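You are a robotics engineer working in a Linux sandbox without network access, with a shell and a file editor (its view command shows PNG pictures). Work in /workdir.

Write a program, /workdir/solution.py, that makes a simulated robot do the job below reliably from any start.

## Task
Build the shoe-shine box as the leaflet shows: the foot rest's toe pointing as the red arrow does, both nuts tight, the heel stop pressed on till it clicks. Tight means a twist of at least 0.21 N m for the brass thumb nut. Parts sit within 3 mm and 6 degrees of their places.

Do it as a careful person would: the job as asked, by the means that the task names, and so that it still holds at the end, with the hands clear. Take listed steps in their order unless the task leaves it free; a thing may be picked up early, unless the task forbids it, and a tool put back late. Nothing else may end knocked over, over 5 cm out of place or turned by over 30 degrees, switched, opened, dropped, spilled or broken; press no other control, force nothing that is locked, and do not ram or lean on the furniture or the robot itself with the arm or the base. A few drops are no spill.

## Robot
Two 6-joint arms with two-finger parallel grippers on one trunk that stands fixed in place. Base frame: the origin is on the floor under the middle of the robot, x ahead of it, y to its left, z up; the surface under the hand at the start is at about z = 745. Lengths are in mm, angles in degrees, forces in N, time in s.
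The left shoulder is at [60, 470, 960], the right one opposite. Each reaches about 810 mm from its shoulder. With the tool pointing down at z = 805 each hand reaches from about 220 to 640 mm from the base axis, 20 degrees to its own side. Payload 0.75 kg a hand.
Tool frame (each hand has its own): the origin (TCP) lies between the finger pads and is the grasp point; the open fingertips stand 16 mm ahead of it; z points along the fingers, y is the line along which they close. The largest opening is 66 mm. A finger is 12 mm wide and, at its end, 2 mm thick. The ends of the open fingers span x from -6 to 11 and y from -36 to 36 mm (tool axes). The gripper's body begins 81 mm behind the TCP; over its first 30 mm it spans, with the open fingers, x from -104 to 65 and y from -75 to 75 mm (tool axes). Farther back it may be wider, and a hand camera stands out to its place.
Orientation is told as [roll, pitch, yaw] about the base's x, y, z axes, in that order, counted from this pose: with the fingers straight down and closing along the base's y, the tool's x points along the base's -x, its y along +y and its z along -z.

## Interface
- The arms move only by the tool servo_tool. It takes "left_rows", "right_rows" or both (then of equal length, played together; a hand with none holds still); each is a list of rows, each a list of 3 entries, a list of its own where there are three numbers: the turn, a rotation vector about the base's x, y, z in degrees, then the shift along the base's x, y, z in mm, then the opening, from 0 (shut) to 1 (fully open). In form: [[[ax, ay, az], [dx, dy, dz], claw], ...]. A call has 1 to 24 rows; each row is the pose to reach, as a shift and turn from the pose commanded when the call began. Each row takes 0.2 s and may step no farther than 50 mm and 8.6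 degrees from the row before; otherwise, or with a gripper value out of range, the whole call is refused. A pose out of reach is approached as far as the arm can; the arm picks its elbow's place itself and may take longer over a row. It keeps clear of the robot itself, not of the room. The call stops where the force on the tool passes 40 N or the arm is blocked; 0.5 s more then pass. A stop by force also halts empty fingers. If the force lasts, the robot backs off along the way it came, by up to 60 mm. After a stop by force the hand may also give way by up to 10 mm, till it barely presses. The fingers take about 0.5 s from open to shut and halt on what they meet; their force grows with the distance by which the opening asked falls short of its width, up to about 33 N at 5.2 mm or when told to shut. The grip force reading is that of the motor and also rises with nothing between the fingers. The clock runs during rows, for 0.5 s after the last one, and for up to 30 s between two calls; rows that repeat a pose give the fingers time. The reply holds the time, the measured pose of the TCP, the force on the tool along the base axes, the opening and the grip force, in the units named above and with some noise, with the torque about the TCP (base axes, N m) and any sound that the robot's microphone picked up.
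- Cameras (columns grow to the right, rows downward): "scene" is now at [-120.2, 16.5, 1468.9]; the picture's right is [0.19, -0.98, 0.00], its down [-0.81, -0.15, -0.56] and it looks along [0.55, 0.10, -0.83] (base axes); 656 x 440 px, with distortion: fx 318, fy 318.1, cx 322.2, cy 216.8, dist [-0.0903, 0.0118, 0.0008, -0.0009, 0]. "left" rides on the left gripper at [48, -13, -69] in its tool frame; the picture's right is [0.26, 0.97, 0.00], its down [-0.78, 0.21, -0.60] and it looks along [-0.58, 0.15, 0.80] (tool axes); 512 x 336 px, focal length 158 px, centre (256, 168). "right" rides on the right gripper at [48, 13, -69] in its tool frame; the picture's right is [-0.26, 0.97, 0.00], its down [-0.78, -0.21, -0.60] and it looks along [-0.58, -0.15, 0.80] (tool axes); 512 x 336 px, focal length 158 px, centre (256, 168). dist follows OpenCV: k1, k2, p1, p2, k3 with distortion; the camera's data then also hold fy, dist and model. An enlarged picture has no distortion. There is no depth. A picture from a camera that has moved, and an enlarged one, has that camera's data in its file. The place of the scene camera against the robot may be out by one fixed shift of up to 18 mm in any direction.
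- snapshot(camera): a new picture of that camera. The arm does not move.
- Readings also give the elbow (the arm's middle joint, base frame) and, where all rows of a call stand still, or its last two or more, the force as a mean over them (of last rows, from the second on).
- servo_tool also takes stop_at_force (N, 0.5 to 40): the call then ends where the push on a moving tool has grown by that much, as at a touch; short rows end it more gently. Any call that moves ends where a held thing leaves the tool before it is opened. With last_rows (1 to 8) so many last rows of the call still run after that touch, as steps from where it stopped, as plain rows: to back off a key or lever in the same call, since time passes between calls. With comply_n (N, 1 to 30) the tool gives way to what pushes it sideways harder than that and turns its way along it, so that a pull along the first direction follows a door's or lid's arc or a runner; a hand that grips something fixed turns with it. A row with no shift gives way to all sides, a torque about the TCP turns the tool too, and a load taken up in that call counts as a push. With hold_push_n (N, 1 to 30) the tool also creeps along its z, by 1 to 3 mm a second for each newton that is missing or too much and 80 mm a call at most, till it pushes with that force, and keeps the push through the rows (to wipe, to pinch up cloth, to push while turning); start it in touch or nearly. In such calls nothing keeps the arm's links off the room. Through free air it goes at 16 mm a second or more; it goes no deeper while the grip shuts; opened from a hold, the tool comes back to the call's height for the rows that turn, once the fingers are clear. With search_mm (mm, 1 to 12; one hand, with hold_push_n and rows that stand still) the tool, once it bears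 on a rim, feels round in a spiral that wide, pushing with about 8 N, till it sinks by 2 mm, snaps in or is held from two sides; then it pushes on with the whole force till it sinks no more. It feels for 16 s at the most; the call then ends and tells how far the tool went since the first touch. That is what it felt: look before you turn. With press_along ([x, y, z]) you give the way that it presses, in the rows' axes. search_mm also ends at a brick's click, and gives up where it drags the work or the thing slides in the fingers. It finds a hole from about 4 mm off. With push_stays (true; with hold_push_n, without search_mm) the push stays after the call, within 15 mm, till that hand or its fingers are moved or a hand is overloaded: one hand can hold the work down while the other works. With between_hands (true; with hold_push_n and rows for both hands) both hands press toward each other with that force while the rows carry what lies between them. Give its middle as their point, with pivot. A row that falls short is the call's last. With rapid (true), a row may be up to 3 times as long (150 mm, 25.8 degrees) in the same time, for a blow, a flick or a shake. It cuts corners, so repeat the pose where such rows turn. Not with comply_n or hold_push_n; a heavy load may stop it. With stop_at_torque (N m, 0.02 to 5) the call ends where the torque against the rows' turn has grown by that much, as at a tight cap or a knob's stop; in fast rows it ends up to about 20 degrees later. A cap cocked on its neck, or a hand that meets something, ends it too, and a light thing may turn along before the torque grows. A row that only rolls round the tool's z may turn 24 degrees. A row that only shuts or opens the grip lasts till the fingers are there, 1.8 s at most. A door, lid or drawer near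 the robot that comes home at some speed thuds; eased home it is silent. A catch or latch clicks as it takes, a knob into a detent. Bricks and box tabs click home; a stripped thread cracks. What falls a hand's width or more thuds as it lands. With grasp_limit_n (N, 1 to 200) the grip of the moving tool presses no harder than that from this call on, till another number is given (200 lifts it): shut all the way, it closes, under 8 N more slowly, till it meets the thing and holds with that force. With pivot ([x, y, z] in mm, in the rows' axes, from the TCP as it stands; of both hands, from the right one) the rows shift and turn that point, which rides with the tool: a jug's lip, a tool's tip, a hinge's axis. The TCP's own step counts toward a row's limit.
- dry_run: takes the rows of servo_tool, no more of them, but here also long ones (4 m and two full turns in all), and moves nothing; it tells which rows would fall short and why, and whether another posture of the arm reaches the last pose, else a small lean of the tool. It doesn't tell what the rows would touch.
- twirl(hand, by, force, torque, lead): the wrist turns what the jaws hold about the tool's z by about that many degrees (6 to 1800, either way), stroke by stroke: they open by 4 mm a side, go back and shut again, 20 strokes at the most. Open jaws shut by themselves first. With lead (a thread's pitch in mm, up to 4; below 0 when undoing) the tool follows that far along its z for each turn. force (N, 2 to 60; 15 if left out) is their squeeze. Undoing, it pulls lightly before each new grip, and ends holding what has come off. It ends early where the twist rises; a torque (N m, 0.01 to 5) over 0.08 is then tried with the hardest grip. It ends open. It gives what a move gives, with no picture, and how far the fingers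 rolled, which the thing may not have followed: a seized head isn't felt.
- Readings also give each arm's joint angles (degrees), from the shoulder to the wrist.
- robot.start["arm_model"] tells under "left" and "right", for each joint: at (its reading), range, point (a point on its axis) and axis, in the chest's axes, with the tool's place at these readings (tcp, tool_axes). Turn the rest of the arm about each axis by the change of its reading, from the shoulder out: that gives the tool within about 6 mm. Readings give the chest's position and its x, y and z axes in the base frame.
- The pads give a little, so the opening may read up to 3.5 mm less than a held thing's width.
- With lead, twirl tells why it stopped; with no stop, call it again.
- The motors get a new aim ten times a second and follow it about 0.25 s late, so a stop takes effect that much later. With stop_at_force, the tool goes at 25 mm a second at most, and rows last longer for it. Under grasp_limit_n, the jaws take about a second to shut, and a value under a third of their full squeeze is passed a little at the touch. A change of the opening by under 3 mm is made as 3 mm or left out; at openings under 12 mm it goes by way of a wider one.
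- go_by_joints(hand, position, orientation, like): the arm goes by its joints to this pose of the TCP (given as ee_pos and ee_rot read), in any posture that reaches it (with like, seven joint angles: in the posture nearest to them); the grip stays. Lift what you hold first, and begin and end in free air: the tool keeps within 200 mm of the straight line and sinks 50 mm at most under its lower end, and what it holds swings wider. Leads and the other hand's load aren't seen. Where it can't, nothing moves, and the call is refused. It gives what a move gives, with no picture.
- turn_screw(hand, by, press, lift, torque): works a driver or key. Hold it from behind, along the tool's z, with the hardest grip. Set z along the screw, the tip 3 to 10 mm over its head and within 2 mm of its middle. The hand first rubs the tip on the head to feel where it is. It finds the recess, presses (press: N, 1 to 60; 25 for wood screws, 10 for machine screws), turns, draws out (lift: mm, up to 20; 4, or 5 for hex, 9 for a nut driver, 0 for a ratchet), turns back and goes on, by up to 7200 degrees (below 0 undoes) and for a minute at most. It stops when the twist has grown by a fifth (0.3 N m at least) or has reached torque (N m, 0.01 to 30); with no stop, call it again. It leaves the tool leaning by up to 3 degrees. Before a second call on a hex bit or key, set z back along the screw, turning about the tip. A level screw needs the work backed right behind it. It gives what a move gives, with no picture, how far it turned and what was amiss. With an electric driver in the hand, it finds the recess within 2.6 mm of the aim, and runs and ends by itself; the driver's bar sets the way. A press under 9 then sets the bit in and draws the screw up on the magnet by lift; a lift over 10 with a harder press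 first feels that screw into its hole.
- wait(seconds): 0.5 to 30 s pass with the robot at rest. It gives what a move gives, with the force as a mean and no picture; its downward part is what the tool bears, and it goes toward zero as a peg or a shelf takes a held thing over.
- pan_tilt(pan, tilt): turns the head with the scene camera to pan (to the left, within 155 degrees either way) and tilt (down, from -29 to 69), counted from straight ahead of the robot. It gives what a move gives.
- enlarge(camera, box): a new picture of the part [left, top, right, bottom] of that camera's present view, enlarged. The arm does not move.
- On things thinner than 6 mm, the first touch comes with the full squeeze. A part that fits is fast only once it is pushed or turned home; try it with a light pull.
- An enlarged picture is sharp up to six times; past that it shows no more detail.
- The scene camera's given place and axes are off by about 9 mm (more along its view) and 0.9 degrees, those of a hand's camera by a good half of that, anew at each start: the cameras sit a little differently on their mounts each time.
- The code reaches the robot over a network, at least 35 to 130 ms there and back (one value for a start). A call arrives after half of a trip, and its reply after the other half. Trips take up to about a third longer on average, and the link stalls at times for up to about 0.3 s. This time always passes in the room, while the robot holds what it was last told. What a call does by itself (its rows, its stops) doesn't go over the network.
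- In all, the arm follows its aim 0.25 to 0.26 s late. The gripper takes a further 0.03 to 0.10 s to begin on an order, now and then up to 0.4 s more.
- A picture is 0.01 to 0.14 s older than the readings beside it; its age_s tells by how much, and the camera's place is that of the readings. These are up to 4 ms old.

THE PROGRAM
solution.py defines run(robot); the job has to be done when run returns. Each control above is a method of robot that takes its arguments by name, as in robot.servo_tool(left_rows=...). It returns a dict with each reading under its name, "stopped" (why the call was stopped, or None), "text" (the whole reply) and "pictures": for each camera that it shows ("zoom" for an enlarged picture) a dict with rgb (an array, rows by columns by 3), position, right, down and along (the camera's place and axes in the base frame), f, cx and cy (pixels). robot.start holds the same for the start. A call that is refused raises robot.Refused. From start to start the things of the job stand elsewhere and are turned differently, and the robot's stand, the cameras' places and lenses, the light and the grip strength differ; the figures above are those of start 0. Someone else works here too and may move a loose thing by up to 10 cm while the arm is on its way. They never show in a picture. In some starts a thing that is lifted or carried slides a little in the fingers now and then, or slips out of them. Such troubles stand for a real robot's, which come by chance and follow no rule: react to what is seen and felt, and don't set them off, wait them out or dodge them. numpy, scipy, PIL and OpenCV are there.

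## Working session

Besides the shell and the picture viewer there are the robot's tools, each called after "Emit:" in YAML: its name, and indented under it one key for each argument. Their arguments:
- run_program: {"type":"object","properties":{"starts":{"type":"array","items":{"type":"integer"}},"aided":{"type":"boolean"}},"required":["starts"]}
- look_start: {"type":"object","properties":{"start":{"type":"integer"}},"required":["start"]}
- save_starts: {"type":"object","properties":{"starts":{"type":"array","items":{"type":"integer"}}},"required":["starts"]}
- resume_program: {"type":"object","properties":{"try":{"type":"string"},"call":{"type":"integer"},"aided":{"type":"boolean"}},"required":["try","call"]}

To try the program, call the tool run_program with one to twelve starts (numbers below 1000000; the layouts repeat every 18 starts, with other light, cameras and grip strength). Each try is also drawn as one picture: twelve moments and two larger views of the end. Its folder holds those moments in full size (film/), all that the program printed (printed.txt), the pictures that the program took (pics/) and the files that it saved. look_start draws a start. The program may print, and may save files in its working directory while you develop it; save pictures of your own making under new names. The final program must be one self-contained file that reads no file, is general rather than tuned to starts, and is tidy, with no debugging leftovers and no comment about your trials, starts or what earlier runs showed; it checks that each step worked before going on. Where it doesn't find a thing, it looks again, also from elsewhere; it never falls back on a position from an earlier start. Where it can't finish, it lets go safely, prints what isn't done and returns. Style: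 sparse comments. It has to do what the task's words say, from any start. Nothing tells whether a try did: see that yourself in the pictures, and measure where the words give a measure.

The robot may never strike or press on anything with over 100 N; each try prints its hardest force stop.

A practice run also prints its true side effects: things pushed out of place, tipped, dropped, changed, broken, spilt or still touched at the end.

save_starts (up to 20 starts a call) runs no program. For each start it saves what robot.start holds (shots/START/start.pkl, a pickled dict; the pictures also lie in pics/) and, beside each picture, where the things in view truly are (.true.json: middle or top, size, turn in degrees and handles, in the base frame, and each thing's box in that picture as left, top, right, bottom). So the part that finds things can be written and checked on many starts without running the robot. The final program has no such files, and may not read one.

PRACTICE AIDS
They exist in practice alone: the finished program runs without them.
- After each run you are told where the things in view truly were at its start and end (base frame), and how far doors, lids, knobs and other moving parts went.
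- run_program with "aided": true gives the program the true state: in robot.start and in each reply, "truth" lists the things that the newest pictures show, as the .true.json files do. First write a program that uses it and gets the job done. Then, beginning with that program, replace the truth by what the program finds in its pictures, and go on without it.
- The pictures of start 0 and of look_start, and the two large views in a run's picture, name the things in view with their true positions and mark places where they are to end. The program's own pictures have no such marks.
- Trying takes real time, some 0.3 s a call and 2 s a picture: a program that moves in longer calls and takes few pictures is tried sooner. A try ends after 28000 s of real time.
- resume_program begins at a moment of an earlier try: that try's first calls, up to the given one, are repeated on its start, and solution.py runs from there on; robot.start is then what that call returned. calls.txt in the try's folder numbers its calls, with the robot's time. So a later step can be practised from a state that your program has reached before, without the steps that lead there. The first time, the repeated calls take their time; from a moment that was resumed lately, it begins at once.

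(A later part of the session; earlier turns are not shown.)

View /workdir/runs/040_start3007/film.png

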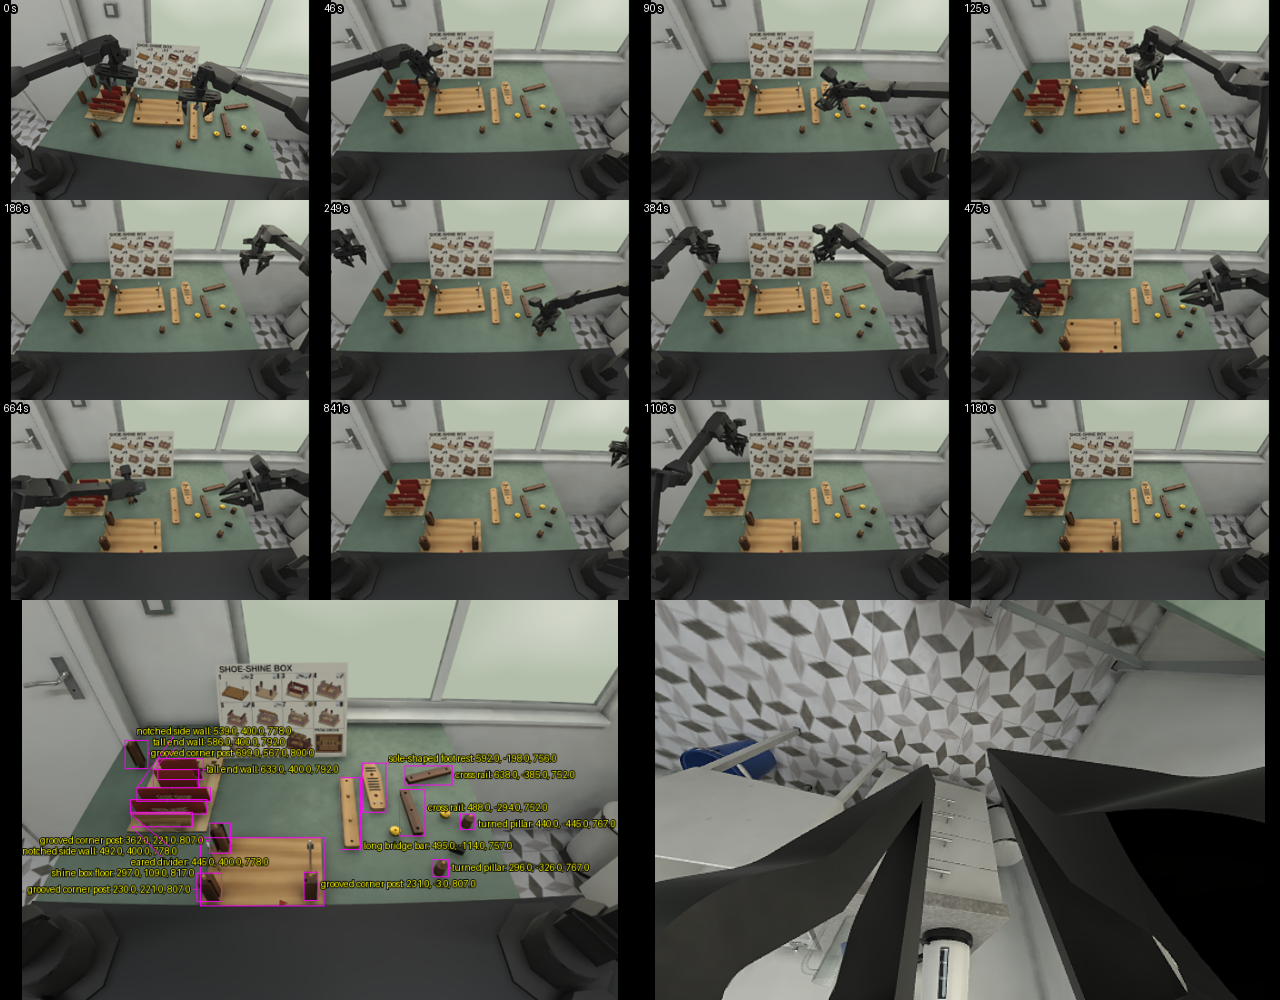

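```bash
cd /workdir; cat src/f_plan.py; cat src/b_parts.py | tail -30
```

```text
# ---------------------------------------------------------------- planning

Grasp = namedtuple("Grasp", "pose width opening cost fine")
Gate = namedtuple("Gate", "height end give")
Move = namedtuple("Move", "cost arm grasp target")
PAD = np.array([4.0, 0.0, 12.0])
HOVER, SPARE = 9.0, 13.0
WALLS = ("side wall", "end wall", "divider")


class Step:
    """One part's place in the floor's frame.

    A gate is a height at which the part meets its mates, with one of its two ends and how far the mates give.
    A part that has to be fastened stands `proud` of its place until then.
    """

    def __init__(self, kind, place, turns, *gates, aside=0, proud=0):
        self.kind, self.poses, self.aside, self.proud = kind, [place @ turn for turn in turns], flat(aside, 0), proud
        self.gates = [Gate(height, np.array([x, y, 0.0]), give) for height, x, y, give in gates]
        self.side = 1 if kind in WALLS + ("post",) else -1
        self.part, self.done = None, False


def leaflet_steps():
    any_turn = [flat(0, 0, 0, a * DEG) for a in range(0, 360, 30)]
    return [[Step("post", flat(112 * a, 66 * b, 7, k * np.pi / 2), [EYE], (14, 0, 0, 0)) for k, (a, b) in enumerate(CORNERS)],
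            [Step("side wall", flat(0, 73.5 * s, 21), HALF_TURNS, (84, 104, 0, 1.5)) for s in SIGNS],
            [Step("end wall", flat(119.5 * s, 0, 21, np.pi / 2), HALF_TURNS, (84, 58, 0, 1.2), aside=11 * s) for s in SIGNS],
            [Step("divider", flat(0, 0, 21, np.pi / 2), HALF_TURNS, (55, 70, 0, 0), (37, 70, 0, 1.2), (18, 73, 0, 0))],
            [Step("rail", flat(112 * s, 0, 105), HALF_TURNS, (38, 0, 0, 0), (23, 0, 0, 0), (12, 0, 66, 0)) for s in SIGNS],
            [Step("bridge", flat(0, 0, 119), HALF_TURNS, (24, 112, 0, 0), (9, 112, 0, 0))],
            [Step("nut", flat(112 * s, 0, 133), any_turn, (10, 0, 0, 0), proud=5.7) for s in SIGNS],
            [Step("pillar", flat(45 * s, 0, 133), any_turn, (11, 0, 0, 0)) for s in SIGNS],
            [Step("foot rest", flat(0, 0, 168), [EYE], (11, 45, 0, 0))],
            [Step("heel stop", flat(-77, 0, 181), HALF_TURNS, (9, 0, 0, 0), proud=1.4)]]


def grasps_at(pad, point, azimuth, width, tilts, cost=0.0, fine=True):
    """Tool poses in a part's frame that close along a level line; only `fine` ones are used to fit the part."""
    for tilt, roll in itertools.product(tilts, (0, np.pi)):
        R = rot_z(azimuth * DEG) @ rot_y(tilt * DEG) @ DOWN @ rot_z(roll)
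        yield Grasp(pose(point - R @ pad, R), width, min(width + SPARE, 66), cost, fine)


@functools.lru_cache(None)
def grasps(kind):
    some, many, circle, sides = range(-36, 37, 6), [*range(-110, 111, 10), -55, 55], range(0, 180, 15), range(0, 360, 90)
    sets = {
        "post": [((0, 0, z), a, 28, many, c) for z, c in ((78, 0), (86, 0.3), (58, 0.5)) for a in (0, 90)]
        + [((0, 0, 107), a, 8, (45, 52, 57, 62), 1.5, False) for a in range(0, 360, 10)]
        + [(rot_z((a + off) * DEG) @ (4, 0, z), a + off, 28 + 0.3 * abs(off), (70, 90, 110), 1 + abs(off) / 12, False)
           for z in (22, 32, 58, 78) for a in sides for off in (-22, -12, 12, 22)]
        + [(rot_z(a * DEG) @ (shallow, 0, z), a, 28, range(60, 121, 15), 0.8 + shallow / 10, False)
           for z in (22, 32, 44, 80) for a in sides for shallow in (0, 7)],
        "side wall": [((x * s, 0, 41), 0, 6, some, c) for x, c in ((11, 0), (35, 1.5)) for s in SIGNS],
        "end wall": [((x * s, 0, z), 0, 6, some, (x / 36) ** 2 + (z - 69) / 10) for x in (16, 22, 28, 34) for z in (69, 75) for s in SIGNS],
        "divider": [((x, 0, 42), 0, 6, some, abs(x) / 25) for x in (-25, 0, 25)],
        "rail": [((0, y, 8.5), 90, 28, some, abs(y) / 30, abs(y) < 30) for y in (-68, -45, -20, 0, 20, 45, 68)],
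        "bridge": [((x, 0, 8.5), 0, 40, some, abs(x) / 25, abs(x) < 30) for x in (-75, -18, 0, 18, 75)],
        "foot rest": [((x, 0, 8), 0, 51 + 0.126 * (x + 20), some, abs(x - 5) / 25, abs(x) < 30) for x in (-40, -15, 5, 25)],
        "nut": [((0, 0, 7.5), a, 29, (0,)) for a in circle] + [((0, 0, 10), a, 29, (-35, -25, -15, 15, 25, 35), 0, False) for a in circle],
        "pillar": [((0, 0, 28), a, 28, range(-48, 49, 12)) for a in circle],
        "heel stop": [((0, 0, 10), a, w, tilts, (a == 0) / 3, tilts is not some)
                      for a, w in ((90, 17.8), (0, 37.6)) for tilts in ((0,), some)]}
    model, pad = MODELS[kind], PAD * [kind != "nut", 1, 1]
    return [g for s in sets[kind] for g in grasps_at(pad, *s)
            if gap(BODY, g.pose, model, EYE, 9) > 8 and gap(blind_fingers(round(g.opening)), g.pose, model, EYE, 3) > 2]


def backed(M, distance):
    """The tool drawn upward within the plane of its fingers."""
    return pose(distance * unit(UP - M[2, 1] * M[:3, 1])) @ M


def levelled(R):
    """The nearest turn with one of its axes plumb."""
    k = np.argmax(abs(R[2]))
    axis = R[:, k] * np.sign(R[2, k])
    return rotmat(unit(np.cross(axis, UP)) * acos(axis[2])) @ R


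def heading(arm, point):
    return np.arctan2(*(point - arm.shoulder)[1::-1])


def cheapest(moves):
    return sorted((m for m in moves if m.cost < np.inf), key=lambda m: m.cost)


def effort(arm, M, rise, lean=False):
    """Strain of working at a tool pose and `rise` above it; with `lean`, the tool may lean to reach."""
    if M[2, 2] > -0.25:
        return np.inf
    costs = []
    for wanted in (M, raised(M, rise)):
        reached = arm.leaned(wanted) if lean else wanted
        q = arm.ik(reached)
        if q is None:
            return np.inf
        costs.append(arm.strain(q) + (norm(reached[:3, 2] - wanted[:3, 2]) / (2 * DEG)) ** 2)
    return max(costs)


def roomy(arm, M, grasp, things, least=2.0):
    """Whether the hand can come to this grasp, shut there and leave."""
    stages = [(0, grasp.opening), (14, grasp.opening), (30, grasp.opening), (50, grasp.opening), (0, grasp.width)]
    postures = ((arm.ik(backed(M, d), True), width) for d, width in stages)
    return all(q is not None and arm.clearance(q, width, things, None, max(least, 0) + 1) > least for q, width in postures)


def free_height(thing, things):
    """How far a thing has to go up to be out of whatever it stands in."""
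    return next((h for h in range(4, 100, 4) if all(
        gap(thing.model, raised(thing.world, h), t.model, t.world, 3) > 2 for t in things if t is not thing)), 100)


def picks(arms, thing, things):
    """The grasps that are in reach and free, the easiest first."""
    others, rise = [t for t in things if t is not thing], free_height(thing, things) + 2
    moves = cheapest(Move(g.cost + 0.6 * effort(arm, thing.world @ g.pose, rise, True), arm, g, None)
                     for arm in arms for g in grasps(thing.kind))
    for narrower, least in ((0, 2), (5, 0.5), (6, -2.5)):
        tight = (m._replace(grasp=m.grasp._replace(opening=m.grasp.opening - narrower)) for m in moves[:260])
        free = [m for m in tight if roomy(m.arm, thing.world @ m.grasp.pose, m.grasp, others, least)]
        if free:
            break
    return free


def fittings(moves, floor, steps):
    """Each pick carried on to each open place."""
    def fitting(m, step, M):
        strain = effort(m.arm, floor @ M @ m.grasp.pose, step.gates[0].height + HOVER)
        return Move(m.cost + 0.7 * (m.arm.side != step.side) + 1.5 * strain, m.arm, m.grasp, (step, M))

    return cheapest(fitting(m, step, M) for m in moves if m.grasp.fine for step in steps for M in step.poses)


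def direct_move(moves, thing, floor, steps, things):
    others = [t for t in things if t is not thing]
    return next((m for least in (5.5, 1)[thing.kind not in WALLS:] for m in fittings(moves, floor, steps)
                 if roomy(m.arm, floor @ m.target[1] @ m.grasp.pose, m.grasp, others, least)), None)


def takers(arms, kind, floor, steps, upright):
    """Grasps that lead on from a resting part, with what is then left to do as their cost."""
    ends = fittings([Move(g.cost, arm, g, None) for arm in arms for g in grasps(kind)], floor, steps)
    best = []
    for arm in arms:
        own = cheapest({id(m.grasp): m for m in ends[::-1] if m.arm is arm and (upright or m.grasp.pose[2, 2] > -0.87)}.values())
        best += own[:24] if upright else own[:36]
    worker = next(arm for arm in arms if arm.side == steps[0].side)
    if kind == "post":
        return best + [Move(3.0, worker, g, None) for g in grasps(kind) if not upright and g.cost == 0 and abs(g.pose[2, 2] + 0.7) < 0.08]
    return best + [Move(2.2 + g.cost, worker, g, None) for g in grasps(kind) if not g.fine][::3]


def free_spots(table, taken):
    """Spots on the bare table, and the room around each."""
    spots = np.array([p for p in itertools.product(range(250, 700, 25), range(-550, 680, 25)) if cv2.pointPolygonTest(table, p, True) > 50])
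    for model, M in taken:
        spots = spots[model.distance(apply(inv(M), np.c_[spots, np.full(len(spots), TABLE_Z + 3)])) > 0]
    room = cKDTree(np.vstack([apply(M, model.cloud) for model, M in taken])[:, :2]).query(spots)[0]
    return spots[room > 34], room[room > 34]


def on_table(model, M, table):
    corners = apply(M, box(*zip(model.low, model.high), 0)[0])[:, :2]
    return corners[:, 0].min() > 208 and all(cv2.pointPolygonTest(table, tuple(p), False) > 0 for p in corners)


def staged_move(arms, moves, thing, floor, steps, things, table, keep_off):
    """One of the picks, carried on to a free spot on the table from which the part is fitted most easily."""
    others, kind, source = [t for t in things if t is not thing], thing.kind, thing.world
    taken = [(t.model, t.world) for t in others] + [(MODELS["floor"], M) for M in keep_off]
    rests = [np.eye(3)] + [levelled(source[:3, :3])] * int(kind in RESTS and source[2, 2] < 0.9)
    moves = moves[:8] + moves[8::len(moves) // (8 if len(rests) == 1 else 40) + 1]
    spots, room = free_spots(table, taken)
    if not moves or not len(spots):
        return None
    giver = norm(spots - moves[0].arm.shoulder[:2], axis=1)
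    taker = norm(spots - next(arm for arm in arms if arm.side == steps[0].side).shoulder[:2], axis=1)
    away, roominess = norm(spots - source[:2, 3], axis=1), np.minimum(room, 60 + thing.model.radius / 2)
    ranks = [abs(taker - 450) / 4 + away / 10, abs(giver - 590) / 2 + away / 20, np.maximum(np.maximum(giver, taker), 550) / 2 + away / 4]
    chosen, options = [], []
    for n, rank in enumerate(ranks):
        for k in np.argsort(rank - roominess):
            if len(chosen) < 6 * (n + 1) and all(norm(spots[k] - spots[j]) > 40 for j in chosen):
                chosen.append(k)
    for rest in rests:
        later = takers(arms, kind, floor, steps, rest is rests[0])
        for k, yaw in itertools.product(chosen, range(0, 360, 15 if kind not in ROUND else 45)):
            M = rest_on(kind, rot_z(yaw * DEG) @ rest, *spots[k])
            if on_table(thing.model, M, table) and (room[k] > thing.model.radius + 18
                                                    or all(gap(thing.model, M, model, W, 19) > 18 for model, W in taken)):
                puts = cheapest(m._replace(cost=m.cost + 0.6 * effort(m.arm, M @ m.grasp.pose, 8)) for m in moves)[:2]
                takes = puts and cheapest(m._replace(cost=m.cost + 0.6 * effort(m.arm, M @ m.grasp.pose, 8)) for m in later)[:3]
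                crowding = (max(90 - room[k], 0) / 60) ** 2 + away[k] / 1000
                options += [(a.cost + b.cost + crowding, M, (a, b)) for a in puts for b in takes]
                options += [(a.cost + 8 + taker[k] / 200 + crowding, M, (a,)) for a in puts[:1]]
    for cost, M, pair in sorted(options, key=lambda o: o[0]):
        if all(roomy(m.arm, M @ m.grasp.pose, m.grasp, others) for m in pair):
            return Move(cost, pair[0].arm, pair[0].grasp, M)
    return None


def rake_move(arms, thing, things):
    """A stroke of the shut fingers that draws a low part nearer or tips it off its edge, from the grasp's pose to the target."""
    others, model, tipping, strokes = [t for t in things if t is not thing], thing.model, on_edge(thing), []
    longest = model.lengthwise * (model.high - model.low)
    height = apply(thing.world, model.corners)[:, 2].max() - 7 if tipping else TABLE_Z + 7
    for arm, share, swing in itertools.product(arms, *(((0,), (0,)) if tipping else ((-0.42, 0.42), (0, -30, 30)))):
        point = apply(thing.world, model.centre + share * longest) * [1, 1, 0] + height * UP
        out = thing.world[:3, 2] if tipping else rot_z(heading(arm, point) + swing * DEG)[:, 0]
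        end = point - 25 * out + 6 * UP if tipping else point - 65 * out
        crossed = [t for t in others if gap(model, pose(-50 * out) @ thing.world, t.model, t.world, 3) < 2]
        for tilt, behind in itertools.product(range(0, 55, 3), range(20, 60, 2)):
            turns = [slanted(arm, point, a, 0, 0) for a in (tilt, 0.75 * tilt)]
            A, B = (pose(p - R @ TIP, R) for p, R in zip((point + behind * out, end), turns))
            postures = [arm.ik(M) for M in (A, raised(A, 20), blend(A, B, 0.5), B)]
            if all(q is not None for q in postures) and gap(blind_fingers(0), A, model, thing.world) > 5 - tilt / 6 and all(
                    arm.clearance(q, 0, others, None, 2) > 1 for q in postures):
                cost = arm.strain(postures[0]) + abs(swing) / 30 + sum(1 if t.model.radius < 30 else 9 for t in crossed)
                strokes.append(Move(cost, arm, Grasp(inv(thing.world) @ A, 0, 0, 0, False), inv(thing.world) @ B))
                break
    return min(strokes, key=lambda m: m.cost, default=None)


def slanted(arm, point, tilt, swing, roll):
    """A tool that leans back toward its shoulder, or `swing` degrees aside of it."""
    return rot_z(heading(arm, point) + swing * DEG) @ rot_y(-tilt * DEG) @ DOWN @ rot_z(roll * DEG)


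def apart(arms, postures):
    return min(gap(*a, *b, 60) for a in arms[0].shape(postures[0], 66)[:3] for b in arms[1].shape(postures[1], 66)[:3])


def touch(arm, point, *slant):
    """The tool pose with the lowest corner of its fingertips on a point."""
    R = slanted(arm, point, *slant)
    return pose(point - R @ (TIP - [np.clip(50 * R[2, 0], -5, 5), 0, 0]), R)


def press_slants(arms, points):
    """Slants for the hand that holds down and the one that presses, as upright as they can be side by side."""
    slants = list(itertools.product(range(0, 50, 5), (0, -25, 25), (0, 180)))
    ranked = [sorted((effort(arm, touch(arm, p, *s), 35) + weight * (s[0] / 30) ** 2, s) for s in slants)
              for arm, p, weight in zip(arms, points, (0, 2))]
    for (a, hold), (b, press) in sorted(itertools.product(*ranked), key=lambda pair: pair[0][0] + pair[1][0]):
        if a + b < np.inf and all(apart(arms, [arms[0].ik(touch(arms[0], points[0], *hold)),
                                               arms[1].ik(raised(touch(arms[1], points[1], *press), h))]) > 24 for h in (0, 35)):
            return hold, press
    raise Setback("the hands can't both reach the foot rest")


def rod_grasp(arm, floor, end, *slant):
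    p = apply(floor, (112 * end, 0, 120))
    R = slanted(arm, p, *slant)
    return pose(p - R @ PAD, R)


def rod_holds(arms, poses, ends, fitted):
    """A hold on its rod for each arm that lasts through these poses of the floor, with the postures."""
    ranked = []
    for arm, end in zip(arms, ends):
        holds = [(end, *h) for h in itertools.product(range(0, 60, 6), (0, -25, 25, -70, 70), (0, 180))]
        costs = [max(effort(arm, rod_grasp(arm, M, *h), 15) for M in (poses[0], poses[len(poses) // 2], poses[-1])) for h in holds]
        ranked.append([(c, h) for c, h in sorted(zip(costs, holds))[:30] if c < 4.5 and all(
            gap(blind_fingers(26), inv(M) @ rod_grasp(arm, M, *h), t.model, t.local, 4) > 3
            for t in fitted for M in (poses[0], poses[-1]))][:12])
    for (_, left), (_, right) in sorted(itertools.product(*ranked), key=lambda pair: pair[0][0] + pair[1][0]):
        postures = [[arm.ik(rod_grasp(arm, M, *h)) for arm, h in zip(arms, (left, right))] for M in poses]
        if all(q is not None for qs in postures for q in qs) and all(apart(arms, qs) > 20 for qs in postures[::2]):
            return (left, right), postures
    return None


def stretch(arm, floor):
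    """How far the arm has to reach to the farthest wall."""
    return norm(apply(floor, [(119, 0, 0), (-119, 0, 0), (0, 73, 0), (0, -73, 0)])[:, :2] - arm.shoulder[:2], axis=1).max()


def floor_move(arms, worker, floor, things):
    """How to carry the floor by its rods to where the worker reaches it well: legs of (poses, holds), and what is in the way."""
    fixed = [t for t in things if t.kind in ("rack", "leaflet")]
    parts = [t for t in things if t.parent is None and t is not floor and t not in fixed]
    model, start = floor.model, floor.world
    before = {t: gap(model, start, t.model, t.world, 15) for t in fixed + parts}

    def touched(poses, among, margin):
        return [t for t in among if before[t] < 2 and t in parts
                or any(gap(model, M, t.model, t.world, 15) < min(margin, before[t] - 1.5) for M in poses)]

    sites = []
    for x, y, turn, way in itertools.product(range(302, 440, 12), range(0, 190, 10), (0, -8, 8, -15, 15, -22, 22), SIGNS):
        M = flat(x, y * worker.side, TABLE_Z, (90 * way + turn) * DEG)
        swing, far = abs(wrap(yaw_of(M) - yaw_of(start))), stretch(worker, M)
        if apply(M, model.body)[:, 0].min() > 198 and swing < 115 * DEG and far < 604:
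            sites.append(((max(far - 532, 0) / 25) ** 2 + x / 50 + y / 150 + (turn / 12) ** 2 + swing, M))
    sites = itertools.islice(((c, M) for c, M in sorted(sites, key=lambda s: s[0])
                              if all(gap(model, M, t.model, t.world, 12) > 11 for t in fixed)), 12)
    ways = []
    for cost, M in sites:
        for dx, dy, share in [(0, 0, 0.5)] + list(itertools.product((-50, 0, -115), (-60, -120, 0), (0, 0.5, 1))):
            via = pose((start[:3, 3] + M[:3, 3]) / 2 + (dx, dy, 0), blend(start, M, share)[:3, :3])
            poses = [blend(A, B, k / 8) for A, B in ((start, via), (via, M)) for k in range(1, 9)]
            if min(apply(P, model.body)[:, 0].min() for P in poses) > 196 and not touched(poses, fixed, 10):
                in_way = touched(poses[1::2], parts, 14)
                ways.append((cost + len(in_way) + np.hypot(dx, dy) / 200 + abs(share - 0.5) / 2, [start] + poses))
                if not in_way or len(ways) % 4 == 0:
                    break
    for _, poses in sorted(ways, key=lambda w: w[0]):
        ends = [np.sign(poses[-1][1, 0]) * arm.side for arm in arms]
        for cuts in ((0, 16), (0, 8, 16), (0, 3, 9, 16)):
            legs = [(poses[a:b + 1], rod_holds(arms, poses[a:b + 1], ends, family(floor, things)[1:])) for a, b in zip(cuts, cuts[1:])]
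            if all(holds for _, holds in legs):
                brushed = [t for t in parts if any(arm.clearance(q, 40, [t], None, 13) < 12
                                                   for _, holds in legs for qs in holds[1][::2] for arm, q in zip(arms, qs))]
                return [(leg, holds[0]) for leg, holds in legs], list(dict.fromkeys(touched(poses, parts, 14) + brushed))
    return None
                  *[box((x + 8 * a - 4.5, x + 8 * a + 4.5), 90, (6, 20), BIRCH) for x in (-94, -47, 0, 47, 94) for a in SIGNS]),
    "leaflet": Model((np.array([(x, y, z) for x, z in ((0, 0), (140, 252), (150, 0)) for y in (-211, 211)], float), PAPER)),
}
KIT = {"bridge": 1, "foot rest": 1, "rail": 2, "post": 4, "pillar": 2, "nut": 2, "heel stop": 1}
HALF_TURNS = [flat(0, 0), flat(0, 0, 0, np.pi)]
QUARTER_TURNS = [flat(0, 0, 0, k * np.pi / 2) for k in range(4)]
ROUND, LONG = ("nut", "pillar"), ("rail", "bridge", "foot rest")
RESTS = {"post": [rot_y(a * DEG) for a in (0, 90, 76, 104)], "pillar": [rot_y(0), rot_y(np.pi / 2)]}
RACK_SLOTS = ((-94, "divider"), (-47, "side wall"), (0, "side wall"), (47, "end wall"), (94, "end wall"))

# Per material: mean tone, its scatter, and how the hues go with each other and with brightness.
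TONES = np.array([
    (.01, .00, 4.68, .025, .02, .30, .30, .04, .03), (.36, -.27, 4.89, .03, .045, .36, -.42, -.10, .16),
    (.42, -.17, 3.95, .04, .06, .65, -.77, -.11, .16), (1.06, -.05, 3.79, .10, .045, .30, 1.03, -.08, .12),
    (.24, -.61, 4.81, .05, .21, .51, -.29, -.11, .45), (.12, .08, 3.71, .025, .025, .39, .07, .03, .04),
    (.25, -.12, 4.80, .08, .14, .45, -.50, .00, .00), (.44, -.39, 3.60, .15, .25, .60, -.50, .00, .00),
    (.29, -.19, 4.50, .025, .035, .38, -.34, -.07, .05), (.15, .03, 5.10, .022, .03, .25, .00, .00, .00),
    (.13, .05, 3.83, .03, .03, .49, .00, .02, .02), (.13, .05, 3.83, .03, .03, .49, .00, .02, .02)])
TONE_MEAN = TONES[:, :3]
TONE_ROOT = np.array([np.array([[1, -a, a * c - b], [0, 1, -c], [0, 0, 1]]) / t[3:6, None] for t in TONES for a, b, c in [t[6:]]])

FINGER_TIP = [(-1.45, 0, 16), (8.75, 0, 16), (-1.45, 1, 16), (8.75, 1, 16),
              (-17.25, 4.2, -30), (17.15, 5.1, -30), (-15.25, 21.8, -30), (17.15, 23.8, -30)]
FINGER_BASE = [(x, y, z) for x, z in ((-17, -28), (17.5, -28), (-29, -58), (26, -42), (26, -58)) for y in (5, 27)]


def fingers(width, material):
    solids = [(FINGER_TIP, material), (FINGER_BASE, ROBOT)]
    return Model(*[((np.array(p) + [0, width / 2, 0]) * [1, s, 1], m) for p, m in solids for s in SIGNS],
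                 step=1.0 if material == FINGER else 4.0)
```

```bash
cd /workdir; cat src/e_arm.py | head -215; ls runs/040_start3007/pics | grep png | sort -n | awk 'NR>150' | tr '\n' ' '; cat x/mock.py | head -120
```

```text
# ---------------------------------------------------------------- the arms

UPPER, BEND, FOREARM, WRIST = np.hypot(59.5, 300), np.arctan2(59.5, 300), 300.0, 199.75
JOINT_LOW, JOINT_HIGH = np.array([[-110, -80, 13, -105, 8, -165], [110, 69.3, 170, 105, 124, 165]]) * DEG
REACH = UPPER + FOREARM - 4
TIP = np.array([4.0, 0.0, 16.0])
BODY = Model(box((-38, 15), 150, (-105, -72), ROBOT), box((-40, 42), 84, (-200, -62), ROBOT), box((33, 67), 66, (-105, -58), ROBOT),
             box((-104, -35), 60, (-135, -81), ROBOT), box(100, 110, (-250, -150), ROBOT), step=6.0)
LINK = Model(box(90, 100, (-45, 320), ROBOT), step=12.0)
BASE_PLATE = Frame(np.eye(4), model=Model(box((-200, 183), 1200, (700, 838), ROBOT), step=20.0))
EYE = np.eye(4)
HAND_SIZE, HAND_FOCUS = np.array([512, 336]), 157.8
GIVE = np.array([0.22, 0.22, 0.3, 1, 1, 1]) * DEG / 1000
TREMOR, BEATS = np.array([0.22, 0.3, 0.35, 0.3, 0.3, 0.3]) * DEG, np.array([4, 2, 2, 5, 6, 7])


class Setback(Exception):
    """A step that failed in a way that a fresh look may mend."""


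@functools.lru_cache(None)
def blind_fingers(width):
    return fingers(width, ROBOT)


class Arm:
    """Joint angles are the readings plus calibrated offsets; `bias` is what the last look found left over at the tool."""

    def __init__(self, name):
        self.name, self.side = name, 1 if name == "left" else -1
        self.shoulder = np.array([60.0, 470 * self.side, 960])
        along = unit(np.array([-0.578, 0.1535 * self.side, 0.8015]))
        down = unit(np.cross(along, [0.2565 * self.side, 0.9665, 0]))
        self.mount = pose((47.84, -12.63 * self.side, -69.04), np.c_[np.cross(down, along), down, along])
        self.offsets, self.bias, self.tool, self.held, self.cloth = np.zeros(6), EYE, Frame(EYE), None, None
        self.opening, self.aim, self.slack, self.adrift = 66.0, np.zeros(6), np.zeros(6), False
        self.grasp, self.origin, self.target, self.held_width, self.tries = None, None, None, 0.0, 0
        # Per joint: what the gravity model leaves over and a factor on the friction band, with their covariance.
        self.play = np.c_[np.zeros(6), np.ones(6)]
        self.play_cov = np.tile(np.diag([0.15 * DEG, 0.25]) ** 2, (6, 1, 1))

    def chain(self, q):
        R0 = rot_z(q[0])
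        R1, R2 = R0 @ rot_y(q[1] + BEND), R0 @ rot_y(q[1] + q[2])
        elbow = self.shoulder + UPPER * R1[:, 2]
        R = R2 @ rot_z(q[3]) @ rot_y(q[4]) @ rot_z(q[5])
        return pose(self.shoulder, R1), pose(elbow, R2), pose(elbow + FOREARM * R2[:, 2] + WRIST * R[:, 2], R)

    def fk(self, q):
        return self.chain(q)[2]

    def jacobian(self, q):
        """In the tool's axes."""
        upper, fore, M = self.chain(q)
        wrist = M[:3, 3] - WRIST * M[:3, 2]
        axes = np.array([UP, upper[:3, 1], upper[:3, 1], fore[:3, 2], fore[:3, :3] @ rot_z(q[3])[:, 1], M[:3, 2]])
        lever = M[:3, 3] - np.array([self.shoulder, self.shoulder, fore[:3, 3], wrist, wrist, wrist])
        return np.vstack([M[:3, :3].T @ np.cross(axes, lever).T, M[:3, :3].T @ axes.T])

    def leaned(self, M):
        """The pose, leaned a little about the fingertips where that brings the wrist within reach."""
        w = M[:3, 3] - WRIST * M[:3, 2] - self.shoulder
        if norm(w) <= REACH:
            return M
        axis, tip = np.cross(M[:3, 2], unit(w)), apply(M, TIP)
        angle = min((norm(w) - REACH) / ((WRIST + TIP[2]) * norm(axis) + 1), 4.5 * DEG)
        return pose(tip, rotmat(angle * unit(axis))) @ pose(-tip) @ M

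    def ik(self, M, draw_in=False):
        """Joint angles for a pose, or None; with draw_in, a pose out of reach is leaned and pulled toward the shoulder."""
        M = self.leaned(M) if draw_in else M
        w = M[:3, 3] - WRIST * M[:3, 2] - self.shoulder
        r, most = np.hypot(w[0], w[1]), REACH + 3.7 * (not draw_in)
        if r * r + w[2] ** 2 > most ** 2:
            if not draw_in or abs(w[2]) > most:
                return None
            r = np.sqrt(most ** 2 - w[2] ** 2)
        bend = acos((r * r + w[2] ** 2 - UPPER ** 2 - FOREARM ** 2) / (2 * UPPER * FOREARM))
        q0 = np.arctan2(w[1], w[0])
        q1 = np.arctan2(r, w[2]) - np.arctan2(FOREARM * np.sin(bend), UPPER + FOREARM * np.cos(bend)) - BEND
        R = (rot_z(q0) @ rot_y(q1 + bend + BEND)).T @ M[:3, :3]
        q = np.array([q0, q1, bend + BEND, np.arctan2(R[1, 2], R[0, 2]), acos(R[2, 2]), np.arctan2(R[2, 1], -R[2, 0])])
        within = np.clip(q, JOINT_LOW + self.offsets, JOINT_HIGH + self.offsets)
        return within if abs(q - within).max() <= 2.5 * DEG * draw_in else None

    def sag(self, q):
        """How far gravity draws each joint from its aim."""
        upper, fore, M = self.chain(q)
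        out = np.array([np.cos(q[0]), np.sin(q[0]), 0])
        a, b, c = upper[:3, 2] @ out, fore[:3, 2] @ out, M[:3, 2] @ out
        elbow = 3.75 * b + 0.74 * c
        return np.array([0, 0.15 * (6.15 * a + elbow), 0.2 * elbow, 0, 0, 0]) * DEG

    def read(self, reply):
        name = self.name
        q = np.delete(reply[name + "_joint angles"], 2) * DEG * ([-1, 1, 1, -1, 1, -1] if self.side > 0 else 1)
        M = pose(reply[name + "_ee_pos"], Rotation.from_euler("xyz", reply[name + "_ee_rot"], degrees=True).as_matrix() @ DOWN)
        scale = 1 / spread(0.03, 0.03)
        J = np.vstack([self.jacobian(q) * scale[:, None], np.eye(6) / (0.03 * DEG)])
        self.reading = q + np.linalg.lstsq(J, np.r_[untwist(inv(self.fk(q)) @ M) * scale, np.zeros(6)], rcond=None)[0]
        self.width, self.force = reply[name + "_grip_width"], np.array(reply[name + "_wrist_force"])
        self.twist = -M[:3, 2] @ reply[name + "_wrist_torque"]
        self.tool.local = self.fk(self.q) @ self.bias

    @property
    def q(self):
        return self.reading + self.offsets

    @property
    def gripping(self):
        return self.width > 0.75 * self.held_width - 2.6

    def band(self, q):
        """The half width of each joint's friction band; the shoulder's grows with its load."""
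        return np.array([0.24, 0.2, 0.42, 0.16, 0.14, 0.28]) * DEG + [0, 0.5 * abs(self.sag(q)[1]), 0, 0, 0, 0]

    def aim_for(self, q, slack):
        return q - self.offsets - self.sag(q) - self.play[:, 0] + self.play[:, 1] * self.band(q) * slack

    def halt(self):
        """After a stop the commanded pose is only roughly known."""
        self.aim, self.slack, self.adrift = self.aim_for(self.q, 0), np.zeros(6), True

    def aims(self, path):
        """Aims that take the joints along a path, each one leading its joint by the friction band."""
        aims, before = [], self.q
        for q in path:
            self.slack = np.clip(self.slack + (q - before) / (0.025 * DEG), -1, 1)
            aims.append(self.aim_for(q, self.slack))
            before = q
        return aims

    def learn(self, start):
        """Updates the friction model after a move through free air."""
        miss, band = self.aim_for(self.q, self.slack) - self.aim, self.band(self.q)
        for j, travel in enumerate(self.reading - start):
            P = self.play_cov[j]
            P += np.diag([min(0.1 * abs(travel), 0.06 * DEG), 0.02]) ** 2
            if travel * self.slack[j] > 0.5 * DEG and abs(miss[j]) < 1.2 * DEG:
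                h = np.array([1, -self.slack[j] * band[j]])
                gain = P @ h / (h @ P @ h + (0.15 * DEG + 0.1 * band[j] + 0.01 * abs(travel)) ** 2)
                self.play[j] += gain * miss[j]
                P -= np.outer(gain, h @ P)
        self.play[:, 1] = np.clip(self.play[:, 1], 0.4, 2)

    def shape(self, q, width):
        upper, fore, M = self.chain(q)
        return [(blind_fingers(round(width)), M), (BODY, M), (LINK, fore), (LINK, upper)]

    def solids(self, q=None):
        return [Frame(M, model=model) for model, M in self.shape(self.q if q is None else q, self.width)]

    def clearance(self, q, width, things, load=None, enough=30.0):
        """Least gap between the arm, with a (model, pose in the tool) load, and the things or the table."""
        shape = self.shape(q, width)[:3]
        shape += [(load[0], shape[0][1] @ load[1])] if load else []
        least = enough
        for k, (model, M) in enumerate(shape):
            extra = (0, 4, 10, 0)[k]
            low = (model.corners @ M[2, :3]).min() + M[2, 3]
            least = min(least, low - TABLE_Z - extra)
            for thing in things + [BASE_PLATE]:
                W = thing.world
                if least > -3 and low - extra - least < W[2, 3] + (thing.model.body @ W[2, :3]).max() + 130 * (thing.kind == "floor"):
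                    least = min(least, gap(model, M, thing.model, W, max(least, 0) + extra) - extra)
        return least

    def strain(self, q):
        """How much a posture costs in precision."""
        tilt = acos(-self.fk(q)[2, 2]) / DEG
        near_limit = np.maximum(1 - np.minimum(q - JOINT_LOW, JOINT_HIGH - q) / (np.array([1, 5, 28, 25, 18, 12]) * DEG), 0)
        return (tilt / 45) ** 2 + 3 * (near_limit ** 2).sum() + 0.05 * abs(q[5])

    def line(self, A, B, step=12.0):
        """Joint path of a straight move, with a short first row to take up the slack."""
        length = max(norm(B[:3, 3] - A[:3, 3]), 250 * norm(rotvec(B[:3, :3] @ A[:3, :3].T)))
        n = int(length / step) + 1
        shares = ([0.7 / length] if length / n > 2.5 else []) + [(k + 1) / n for k in range(n)]
        return [self.ik(blend(A, B, s) @ inv(self.bias), True) for s in shares]

    def sweep(self, a, b, step=36.0):
        """Joint path of a move that is straight in the joints."""
        poses = [self.fk(a + (b - a) * k / 4) for k in range(5)]
        length = 4 * max(max(norm(B[:3, 3] - A[:3, 3]), 330 * norm(rotvec(B[:3, :3] @ A[:3, :3].T))) for A, B in zip(poses, poses[1:]))
        n = int(length / step) + 1
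        return [a + (b - a) * (k + 1) / n for k in range(n)]

    def rise(self, q, things, load, least):
        """Postures above this one, 20 mm apart, as far up as they are free."""
        path, M = [q], self.fk(q)
        while len(path) < 17:
            q = self.ik(raised(M, 20 * len(path)), True)
            if q is None or self.clearance(q, self.opening, things, load, 12) < least:
                return
            path.append(q)
            yield q

    def route(self, goal, things):
        """A free joint path to the goal: up, across and down, as low as it can be."""
        load = self.held and (self.held.model, self.held.local)
        ends = [self.clearance(q, self.opening, things, load, 19) - 1 for q in (self.q, goal)]
        across = self.sweep(self.q, goal, 15)
        if len(across) < 9 and all(self.clearance(q, self.opening, things, load, 19) > min(ends) for q in across):
            return self.sweep(self.q, goal)
        up, down = ([q] + list(self.rise(q, things, load, min(end, 6))) for q, end in zip((self.q, goal), ends))
        free = [[k for k, q in enumerate(side) if self.clearance(q, self.opening, things, load, 19) > 18] for side in (up, down)]
        for i, j in sorted(itertools.product(*[ks[::2] + ks[-1:] for ks in free]), key=lambda ij: sum(ij) + max(ij)):
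            across = self.sweep(up[i], down[j], 18)
            middle = len(across) // 2
            if all(self.clearance(q, self.opening, things, load, 19) > 18 for q in across[middle::-1] + across[middle:]):
                return up[1:i + 1] + up[i:i + 1] * (i > 0) + self.sweep(up[i], down[j]) + down[j::-1] * (j > 0)
        return None

388_zoom.png 389_zoom.png 390_zoom.png 391_zoom.png 392_zoom.png 393_zoom.png 394_zoom.png 395_zoom.png 396_zoom.png 397_zoom.png 398_zoom.png 399_zoom.png 400_zoom.png 403_zoom.png 408_zoom.png 414_zoom.png 416_zoom.png 418_zoom.png 419_zoom.png 420_zoom.png 421_zoom.png 422_zoom.png 423_zoom.png 424_zoom.png 425_zoom.png 426_zoom.png 427_zoom.png 428_zoom.png 429_zoom.png 430_zoom.png 433_zoom.png 438_zoom.png 444_zoom.png 446_zoom.png 447_zoom.png 450_zoom.png 451_zoom.png 452_zoom.png 453_zoom.png 454_zoom.png 455_zoom.png 457_zoom.png 459_zoom.png 461_zoom.png 463_zoom.png 465_zoom.png 467_zoom.png 469_zoom.png 472_zoom.png 475_zoom.png 477_zoom.png 479_zoom.png 481_zoom.png 483_zoom.png 485_zoom.png 487_zoom.png 489_zoom.png 491_zoom.png 493_zoom.png 496_zoom.png 497_zoom.png 498_zoom.png 499_zoom.png 500_zoom.png 501_zoom.png 504_zoom.png 506_zoom.png 508_zoom.png 510_zoom.png 512_zoom.png 514_zoom.png 516_zoom.png 518_zoom.png 521_zoom.png 523_zoom.png 526_zoom.png 528_zoom.png 530_zoom.png 532_zoom.png 534_zoom.png 536_zoom.png 538_zoom.png 540_zoom.png 543_zoom.png 544_zoom.png 545_zoom.png 546_zoom.png 547_zoom.png 548_zoom.png 550_zoom.png 552_zoom.png 554_zoom.png 557_zoom.png 559_zoom.png 561_zoom.png 563_zoom.png 565_zoom.png 568_zoom.png 570_zoom.png 572_zoom.png 574_zoom.png 576_zoom.png 578_zoom.png 580_zoom.png 583_zoom.png 585_zoom.png 587_zoom.png 590_zoom.png 591_zoom.png 592_zoom.png 593_zoom.png 594_zoom.png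 595_zoom.png """mock.py layout [slip:N:height] [move:N] : kinematic stand-in, only to smoke-test the program's logic"""
import sys,os,pickle,time,shutil;sys.path.insert(0,'/workdir')
import solution as S
from solution import *
print=S._print if hasattr(S,'_print') else print
W=pickle.load(open('/workdir/x/worlds.pkl','rb'))
def rgb_of(m,n):
    h0,h1,b=TONE_MEAN[m]+[-.25,-.1,0];b+=.45*(abs(n[2])-.7)+.16*n[0]+.09*n[1];g=b-(h0+h1)/3;return np.clip(np.exp([g+h0,g,g+h1])-6,0,255)
def render(C,f,cx,cy,w,h,solids):
    im=np.zeros((h*2,w*2,3),'u1');im[:]=(60,55,50);Z=np.zeros((h*2,w*2),'f4');f,cx,cy=2*f,2*cx-.5,2*cy-.5;Ci=inv(C)
    for model,M in solids:
        P=Ci@M;c=apply(P,model.centre)
        if c[2]+model.radius<5 or model.radius<400 and c[2]>model.radius and (abs(f*c[0]/c[2]+cx-w)-w>2*f*model.radius/(c[2]-model.radius)): continue
        if not hasattr(model,'polys'):
            model.polys=[]
            for pl,k in zip(model.planes,model.owner):
                p=model.solids[k];p=p[abs(p@pl[:3]+pl[3])<.03]
                if len(p)>2: d=p-p.mean(0);u=unit(d[0]);model.polys.append((p[np.argsort(np.arctan2(d@np.cross(pl[:3],u),d@u))],pl[:3],model.material[k]))
        for p,n,m in model.polys:
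            p=apply(P,p);nc=P[:3,:3]@n;d=nc@p[0]
            if d>=0 or p[:,2].max()<8: continue
            if p[:,2].min()<8:
                o=[]
                for a,b in zip(p,np.roll(p,-1,0)):
                    if a[2]>=8:o.append(a)
                    if (a[2]-8)*(b[2]-8)<0:o.append(a+(b-a)*(8-a[2])/(b[2]-a[2]))
                p=np.array(o)
            uv=f*p[:,:2]/p[:,2:]+[cx,cy];lo=np.maximum(np.floor(uv.min(0)),0).astype(int);hi=np.minimum(np.ceil(uv.max(0))+1,[2*w,2*h]).astype(int)
            if (hi<=lo).any(): continue
            k=np.zeros((hi-lo)[::-1],'u1');cv2.fillPoly(k,[np.clip((uv-lo)*16,-2**27,2**27).round().astype('i4')],1,8,4)
            z=((nc[0]*(np.arange(lo[0],hi[0])-cx)/f/d).astype('f4')[None]+((nc[1]*(np.arange(lo[1],hi[1])-cy)/f+nc[2])/d).astype('f4')[:,None])
            R=np.s_[lo[1]:hi[1],lo[0]:hi[0]];k=(k>0)&(z>Z[R]);Z[R][k]=z[k];im[R][k]=rgb_of(RED if m==STEEL and len(p)==3 else m,M[:3,:3]@n)
    return cv2.resize(im,(w,h),interpolation=cv2.INTER_AREA)
class Mock:
    class Refused(Exception): pass
    def __init__(s,k,opts):
        s.T=[Frame(M,kind=kk) for kk,M in W[k][0]];s.rack,s.floor=[[t for t in s.T if t.kind==kk][0] for kk in('rack','floor')];s.T+=[Frame(flat(x,0,6,np.pi/2),s.rack,kind=kk) for x,kk in RACK_SLOTS]
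        s.table=Model(slab(W[k][1],700,745,CLOTH),step=50);s.arms={n:Arm(n) for n in('left','right')};s.t=0;s.opts=opts;s.picks=0;s.steps=[x for g in leaflet_steps() for x in g];s.n=0
        for a in s.arms.values(): a.reading=a.ik(pose((350,170*a.side,1030),DOWN));a.cmd=a.fk(a.reading);a.width=66;a.tool.local=a.cmd;a.rod=None
        s.head=pose((-120,0,1469),rot_y(48*DEG)@np.array([[0,0,1],[-1,0,0],[0,-1,0.]]));s.start=s.reply()
    def reply(s,stopped=None,**k):
        r=dict(time=s.t,stopped=stopped,text=k.pop('text',''),pictures=k)
        for n,a in s.arms.items():
            M=a.fk(a.reading);r.update({n+'_joint angles':np.insert(a.reading/DEG*([-1,1,1,-1,1,-1] if a.side>0 else 1),2,0),n+'_ee_pos':M[:3,3],n+'_ee_rot':Rotation.from_matrix(M[:3,:3]@DOWN).as_euler('xyz',degrees=True),n+'_grip_width':a.width,n+'_wrist_force':[0,0,0],n+'_wrist_torque':[0,0,getattr(a,'tw',0)]})
        return r
    def seat(s,t):
        for st in s.steps:
            if st.kind==t.kind:
                for M in st.poses:
                    d=untwist(inv(s.floor.world@M)@t.world)
                    if norm(d[:2])<5 and norm(d[3:5])<.2 and (abs(wrap(d[5],np.pi/2 if t.kind=='post' else 7))<.15 or t.kind in ROUND): return M@flat(0,0,0,round(d[5]/np.pi*2)*np.pi/2),d[2]
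    def drop(s,a):
        t=a.held;a.held=None;st=s.seat(t);t.attach(None)
        a.tw=0
        if st: t.parent,t.local=s.floor,raised(st[0],max(getattr(t,'h',6.5),0) if t.kind=='nut' else 1.2*(t.kind=='heel stop'));return
        if t.kind in WALLS:
            L=inv(s.rack.world)@t.world
            if abs(L[1,3])<30 and L[2,3]<60: t.parent,t.local=s.rack,flat(round(L[0,3]/47)*47,L[1,3],6,np.pi/2);return
            t.local=t.local@pose(R=rot_x(np.pi/2))
        if t.kind=='post' and t.world[2,3]>790: t.local=t.local@pose(R=rot_x(np.pi/2))
        c=apply(t.world,t.model.centre);t.local=rest_on(t.kind,levelled(t.world[:3,:3]),*c[:2],ground_at(*c[:2],s.T))
    def fingers(s,a,w):
        if w>a.width+.1:
            if a.held: s.drop(a)
            a.rod=None;a.width=w
        elif not a.held and a.rod is None and w<a.width-.1:
            M=a.tool.world;best=(w,None)
            for t in s.T:
                P=inv(t.world)@M
                for pad in([4,0,12],[1,0,8],[7,0,14]):
                    d=[t.model.cast(apply(P,np.array(pad)+[0,e*(a.width/2+1.5),0]),-e*P[None,:3,1])[0][0] for e in SIGNS]
                    if max(d)<a.width+3 and a.width+3-sum(d)-1>best[0]: best=(a.width+3-sum(d)-1,t)
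            a.width,t=best
            if t is s.floor: a.rod=inv(t.world)@M
            elif t: t.attach(a.tool);a.held=t;s.picks+=1;a.z0=t.world[2,3];a.rest=t.world
    def go(s,a,M):
        q=a.ik(M,True)
        if q is None: print('mock: out of reach');return
        q=q+a.sag(q);b=a.band(q);q0=a.reading[5];a.reading=np.clip(a.reading,q-b,q+b);a.tool.local=a.fk(a.reading);t=a.held
        if t:
            st=s.seat(t);low=st[1] if st else apply(t.world,t.model.corners)[:,2].min()-745
            if st and t.kind=='nut':
                t.h=getattr(t,'h',6.5)-max(a.reading[5]-q0,0)/2/np.pi;a.tw=max(-t.h,0)*360*.005;low-=max(t.h,0)
            if st and t.kind=='heel stop': low-=1.2
            if low<0: a.reading=a.ik(raised(a.tool.local,-low),True);a.tool.local=a.fk(a.reading)
    def servo_tool(s,left_rows=None,right_rows=None,**k):
        rows={n:r for n,r in(('left',left_rows),('right',right_rows)) if r};A={n:s.arms[n].cmd for n in rows};n_=len(next(iter(rows.values())));assert 0<n_<25 and all(len(r)==n_ for r in rows.values());s.t+=.5;text=''
        for i in range(n_):
            s.t+=.2
            for n,r in rows.items():
                a=s.arms[n];v,d,c=r[i];M=pose(A[n][:3,3]+d,rotmat(np.array(v)*DEG)@A[n][:3,:3]);assert norm(M[:3,3]-a.cmd[:3,3])<50 and (norm(rv:=rotvec(M[:3,:3]@a.cmd[:3,:3].T))<8.6*DEG or norm(rv)<24*DEG and norm(np.cross(rv,M[:3,2]))<.01) and 0<=c<=1
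                a.cmd=M;s.go(a,M);s.fingers(a,66*c)
                if getattr(a,'tw',0)>k.get('stop_at_torque',9): a.cmd=a.fk(a.reading-a.sag(a.reading));return s.reply('stopped in row 1: the torque grew by the amount asked')
                for t in s.T:
                    if t.kind=='heel stop' and t.parent is s.floor and a.width<3 and t.local[2,3]>181.5 and norm((p:=apply(inv(t.world)@a.tool.world,TIP))[:2])<12 and p[2]<8: t.local=raised(t.local,-1.2);text='heard: snap'
                for o in list(s.opts):
                    if o[0]=='slip' and a.held and s.picks==int(o[1]) and a.held.world[2,3]-a.z0>float(o[2]):
                        s.opts.remove(o);print('mock: slip',a.held.kind);s.drop(a);a.width=0
                        for x in rows: b=s.arms[x];b.cmd=b.fk(b.reading-b.sag(b.reading))
                        return s.reply('stopped in row %d (%s hand): the held thing left the tool; the commanded pose is now the measured one'%(i,n))
                    if o[0]=='move' and not a.held and s.picks==int(o[1]) and a.width>15:
                        for t in s.T:
                            if t.parent is None and t.kind not in('rack','leaflet') and o in s.opts and (t.kind=='floor')==(len(o)>4) and norm(t.world[:3,3]-M[:3,3])<(250 if len(o)>4 else 150): s.opts.remove(o);t.local=flat(float(o[2]),float(o[3]))@t.local;print('mock: moved',t.kind)
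            L,R=s.arms.values()
            if L.rod is not None and R.rod is not None:
                p=[apply(a.tool.world,PAD) for a in(L,R)];q=[apply(a.rod,PAD) for a in(L,R)];yaw=np.arctan2(*(p[0]-p[1])[1::-1])-np.arctan2(*(q[0]-q[1])[1::-1]);c=(p[0]+p[1])/2-rot_z(yaw)@(q[0]+q[1])/2;s.floor.local=flat(*c[:2],745,yaw)
        return s.reply(text=text)
    def go_by_joints(s,hand,position,orientation,like):
        a=s.arms[hand];a.cmd=pose(position,Rotation.from_euler('xyz',orientation,degrees=True).as_matrix()@DOWN);s.go(a,a.cmd);return s.reply()
    def twirl(s,hand,by,force=15,torque=None,lead=0):
        a=s.arms[hand];s.fingers(a,0);s.go(a,raised(a.cmd,-12));s.fingers(a,a.width+8);a.cmd=a.tool.world;return s.reply(text=os.environ.get('TWIRL','twirl'))
    def wait(s,seconds): return s.reply()
    def pan_tilt(s,pan,tilt): return s.reply()
    def snapshot(s,camera): C=s.head;return s.reply(scene=dict(rgb=np.zeros((440,656,3),'u1'),position=C[:3,3],right=C[:3,0],down=C[:3,1],along=C[:3,2],f=318,cx=328,cy=220,dist=[0]*5))
    def enlarge(s,camera,box):
        C,f,w,h=(s.head,318,656,440) if camera=='scene' else (s.arms[camera].tool.world@s.arms[camera].mount,157.8,512,336)
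        assert 0<=box[0]<box[2]<=w and 0<=box[1]<box[3]<=h
        z=min(w/(box[2]-box[0]),h/(box[3]-box[1]));cx,cy=(w/2-box[0])*z,(h/2-box[1])*z
        solids=[(s.table,EYE),(BASE_PLATE.model,EYE)]+[(t.model,t.world) for t in s.T]+[x for n,a in s.arms.items() for x in a.shape(a.reading,a.width)[:1 if n==camera else 4]]
        return s.reply(zoom=dict(rgb=render(C,f*z,cx,cy,w,h,solids),f=f*z,cx=cx,cy=cy))
```

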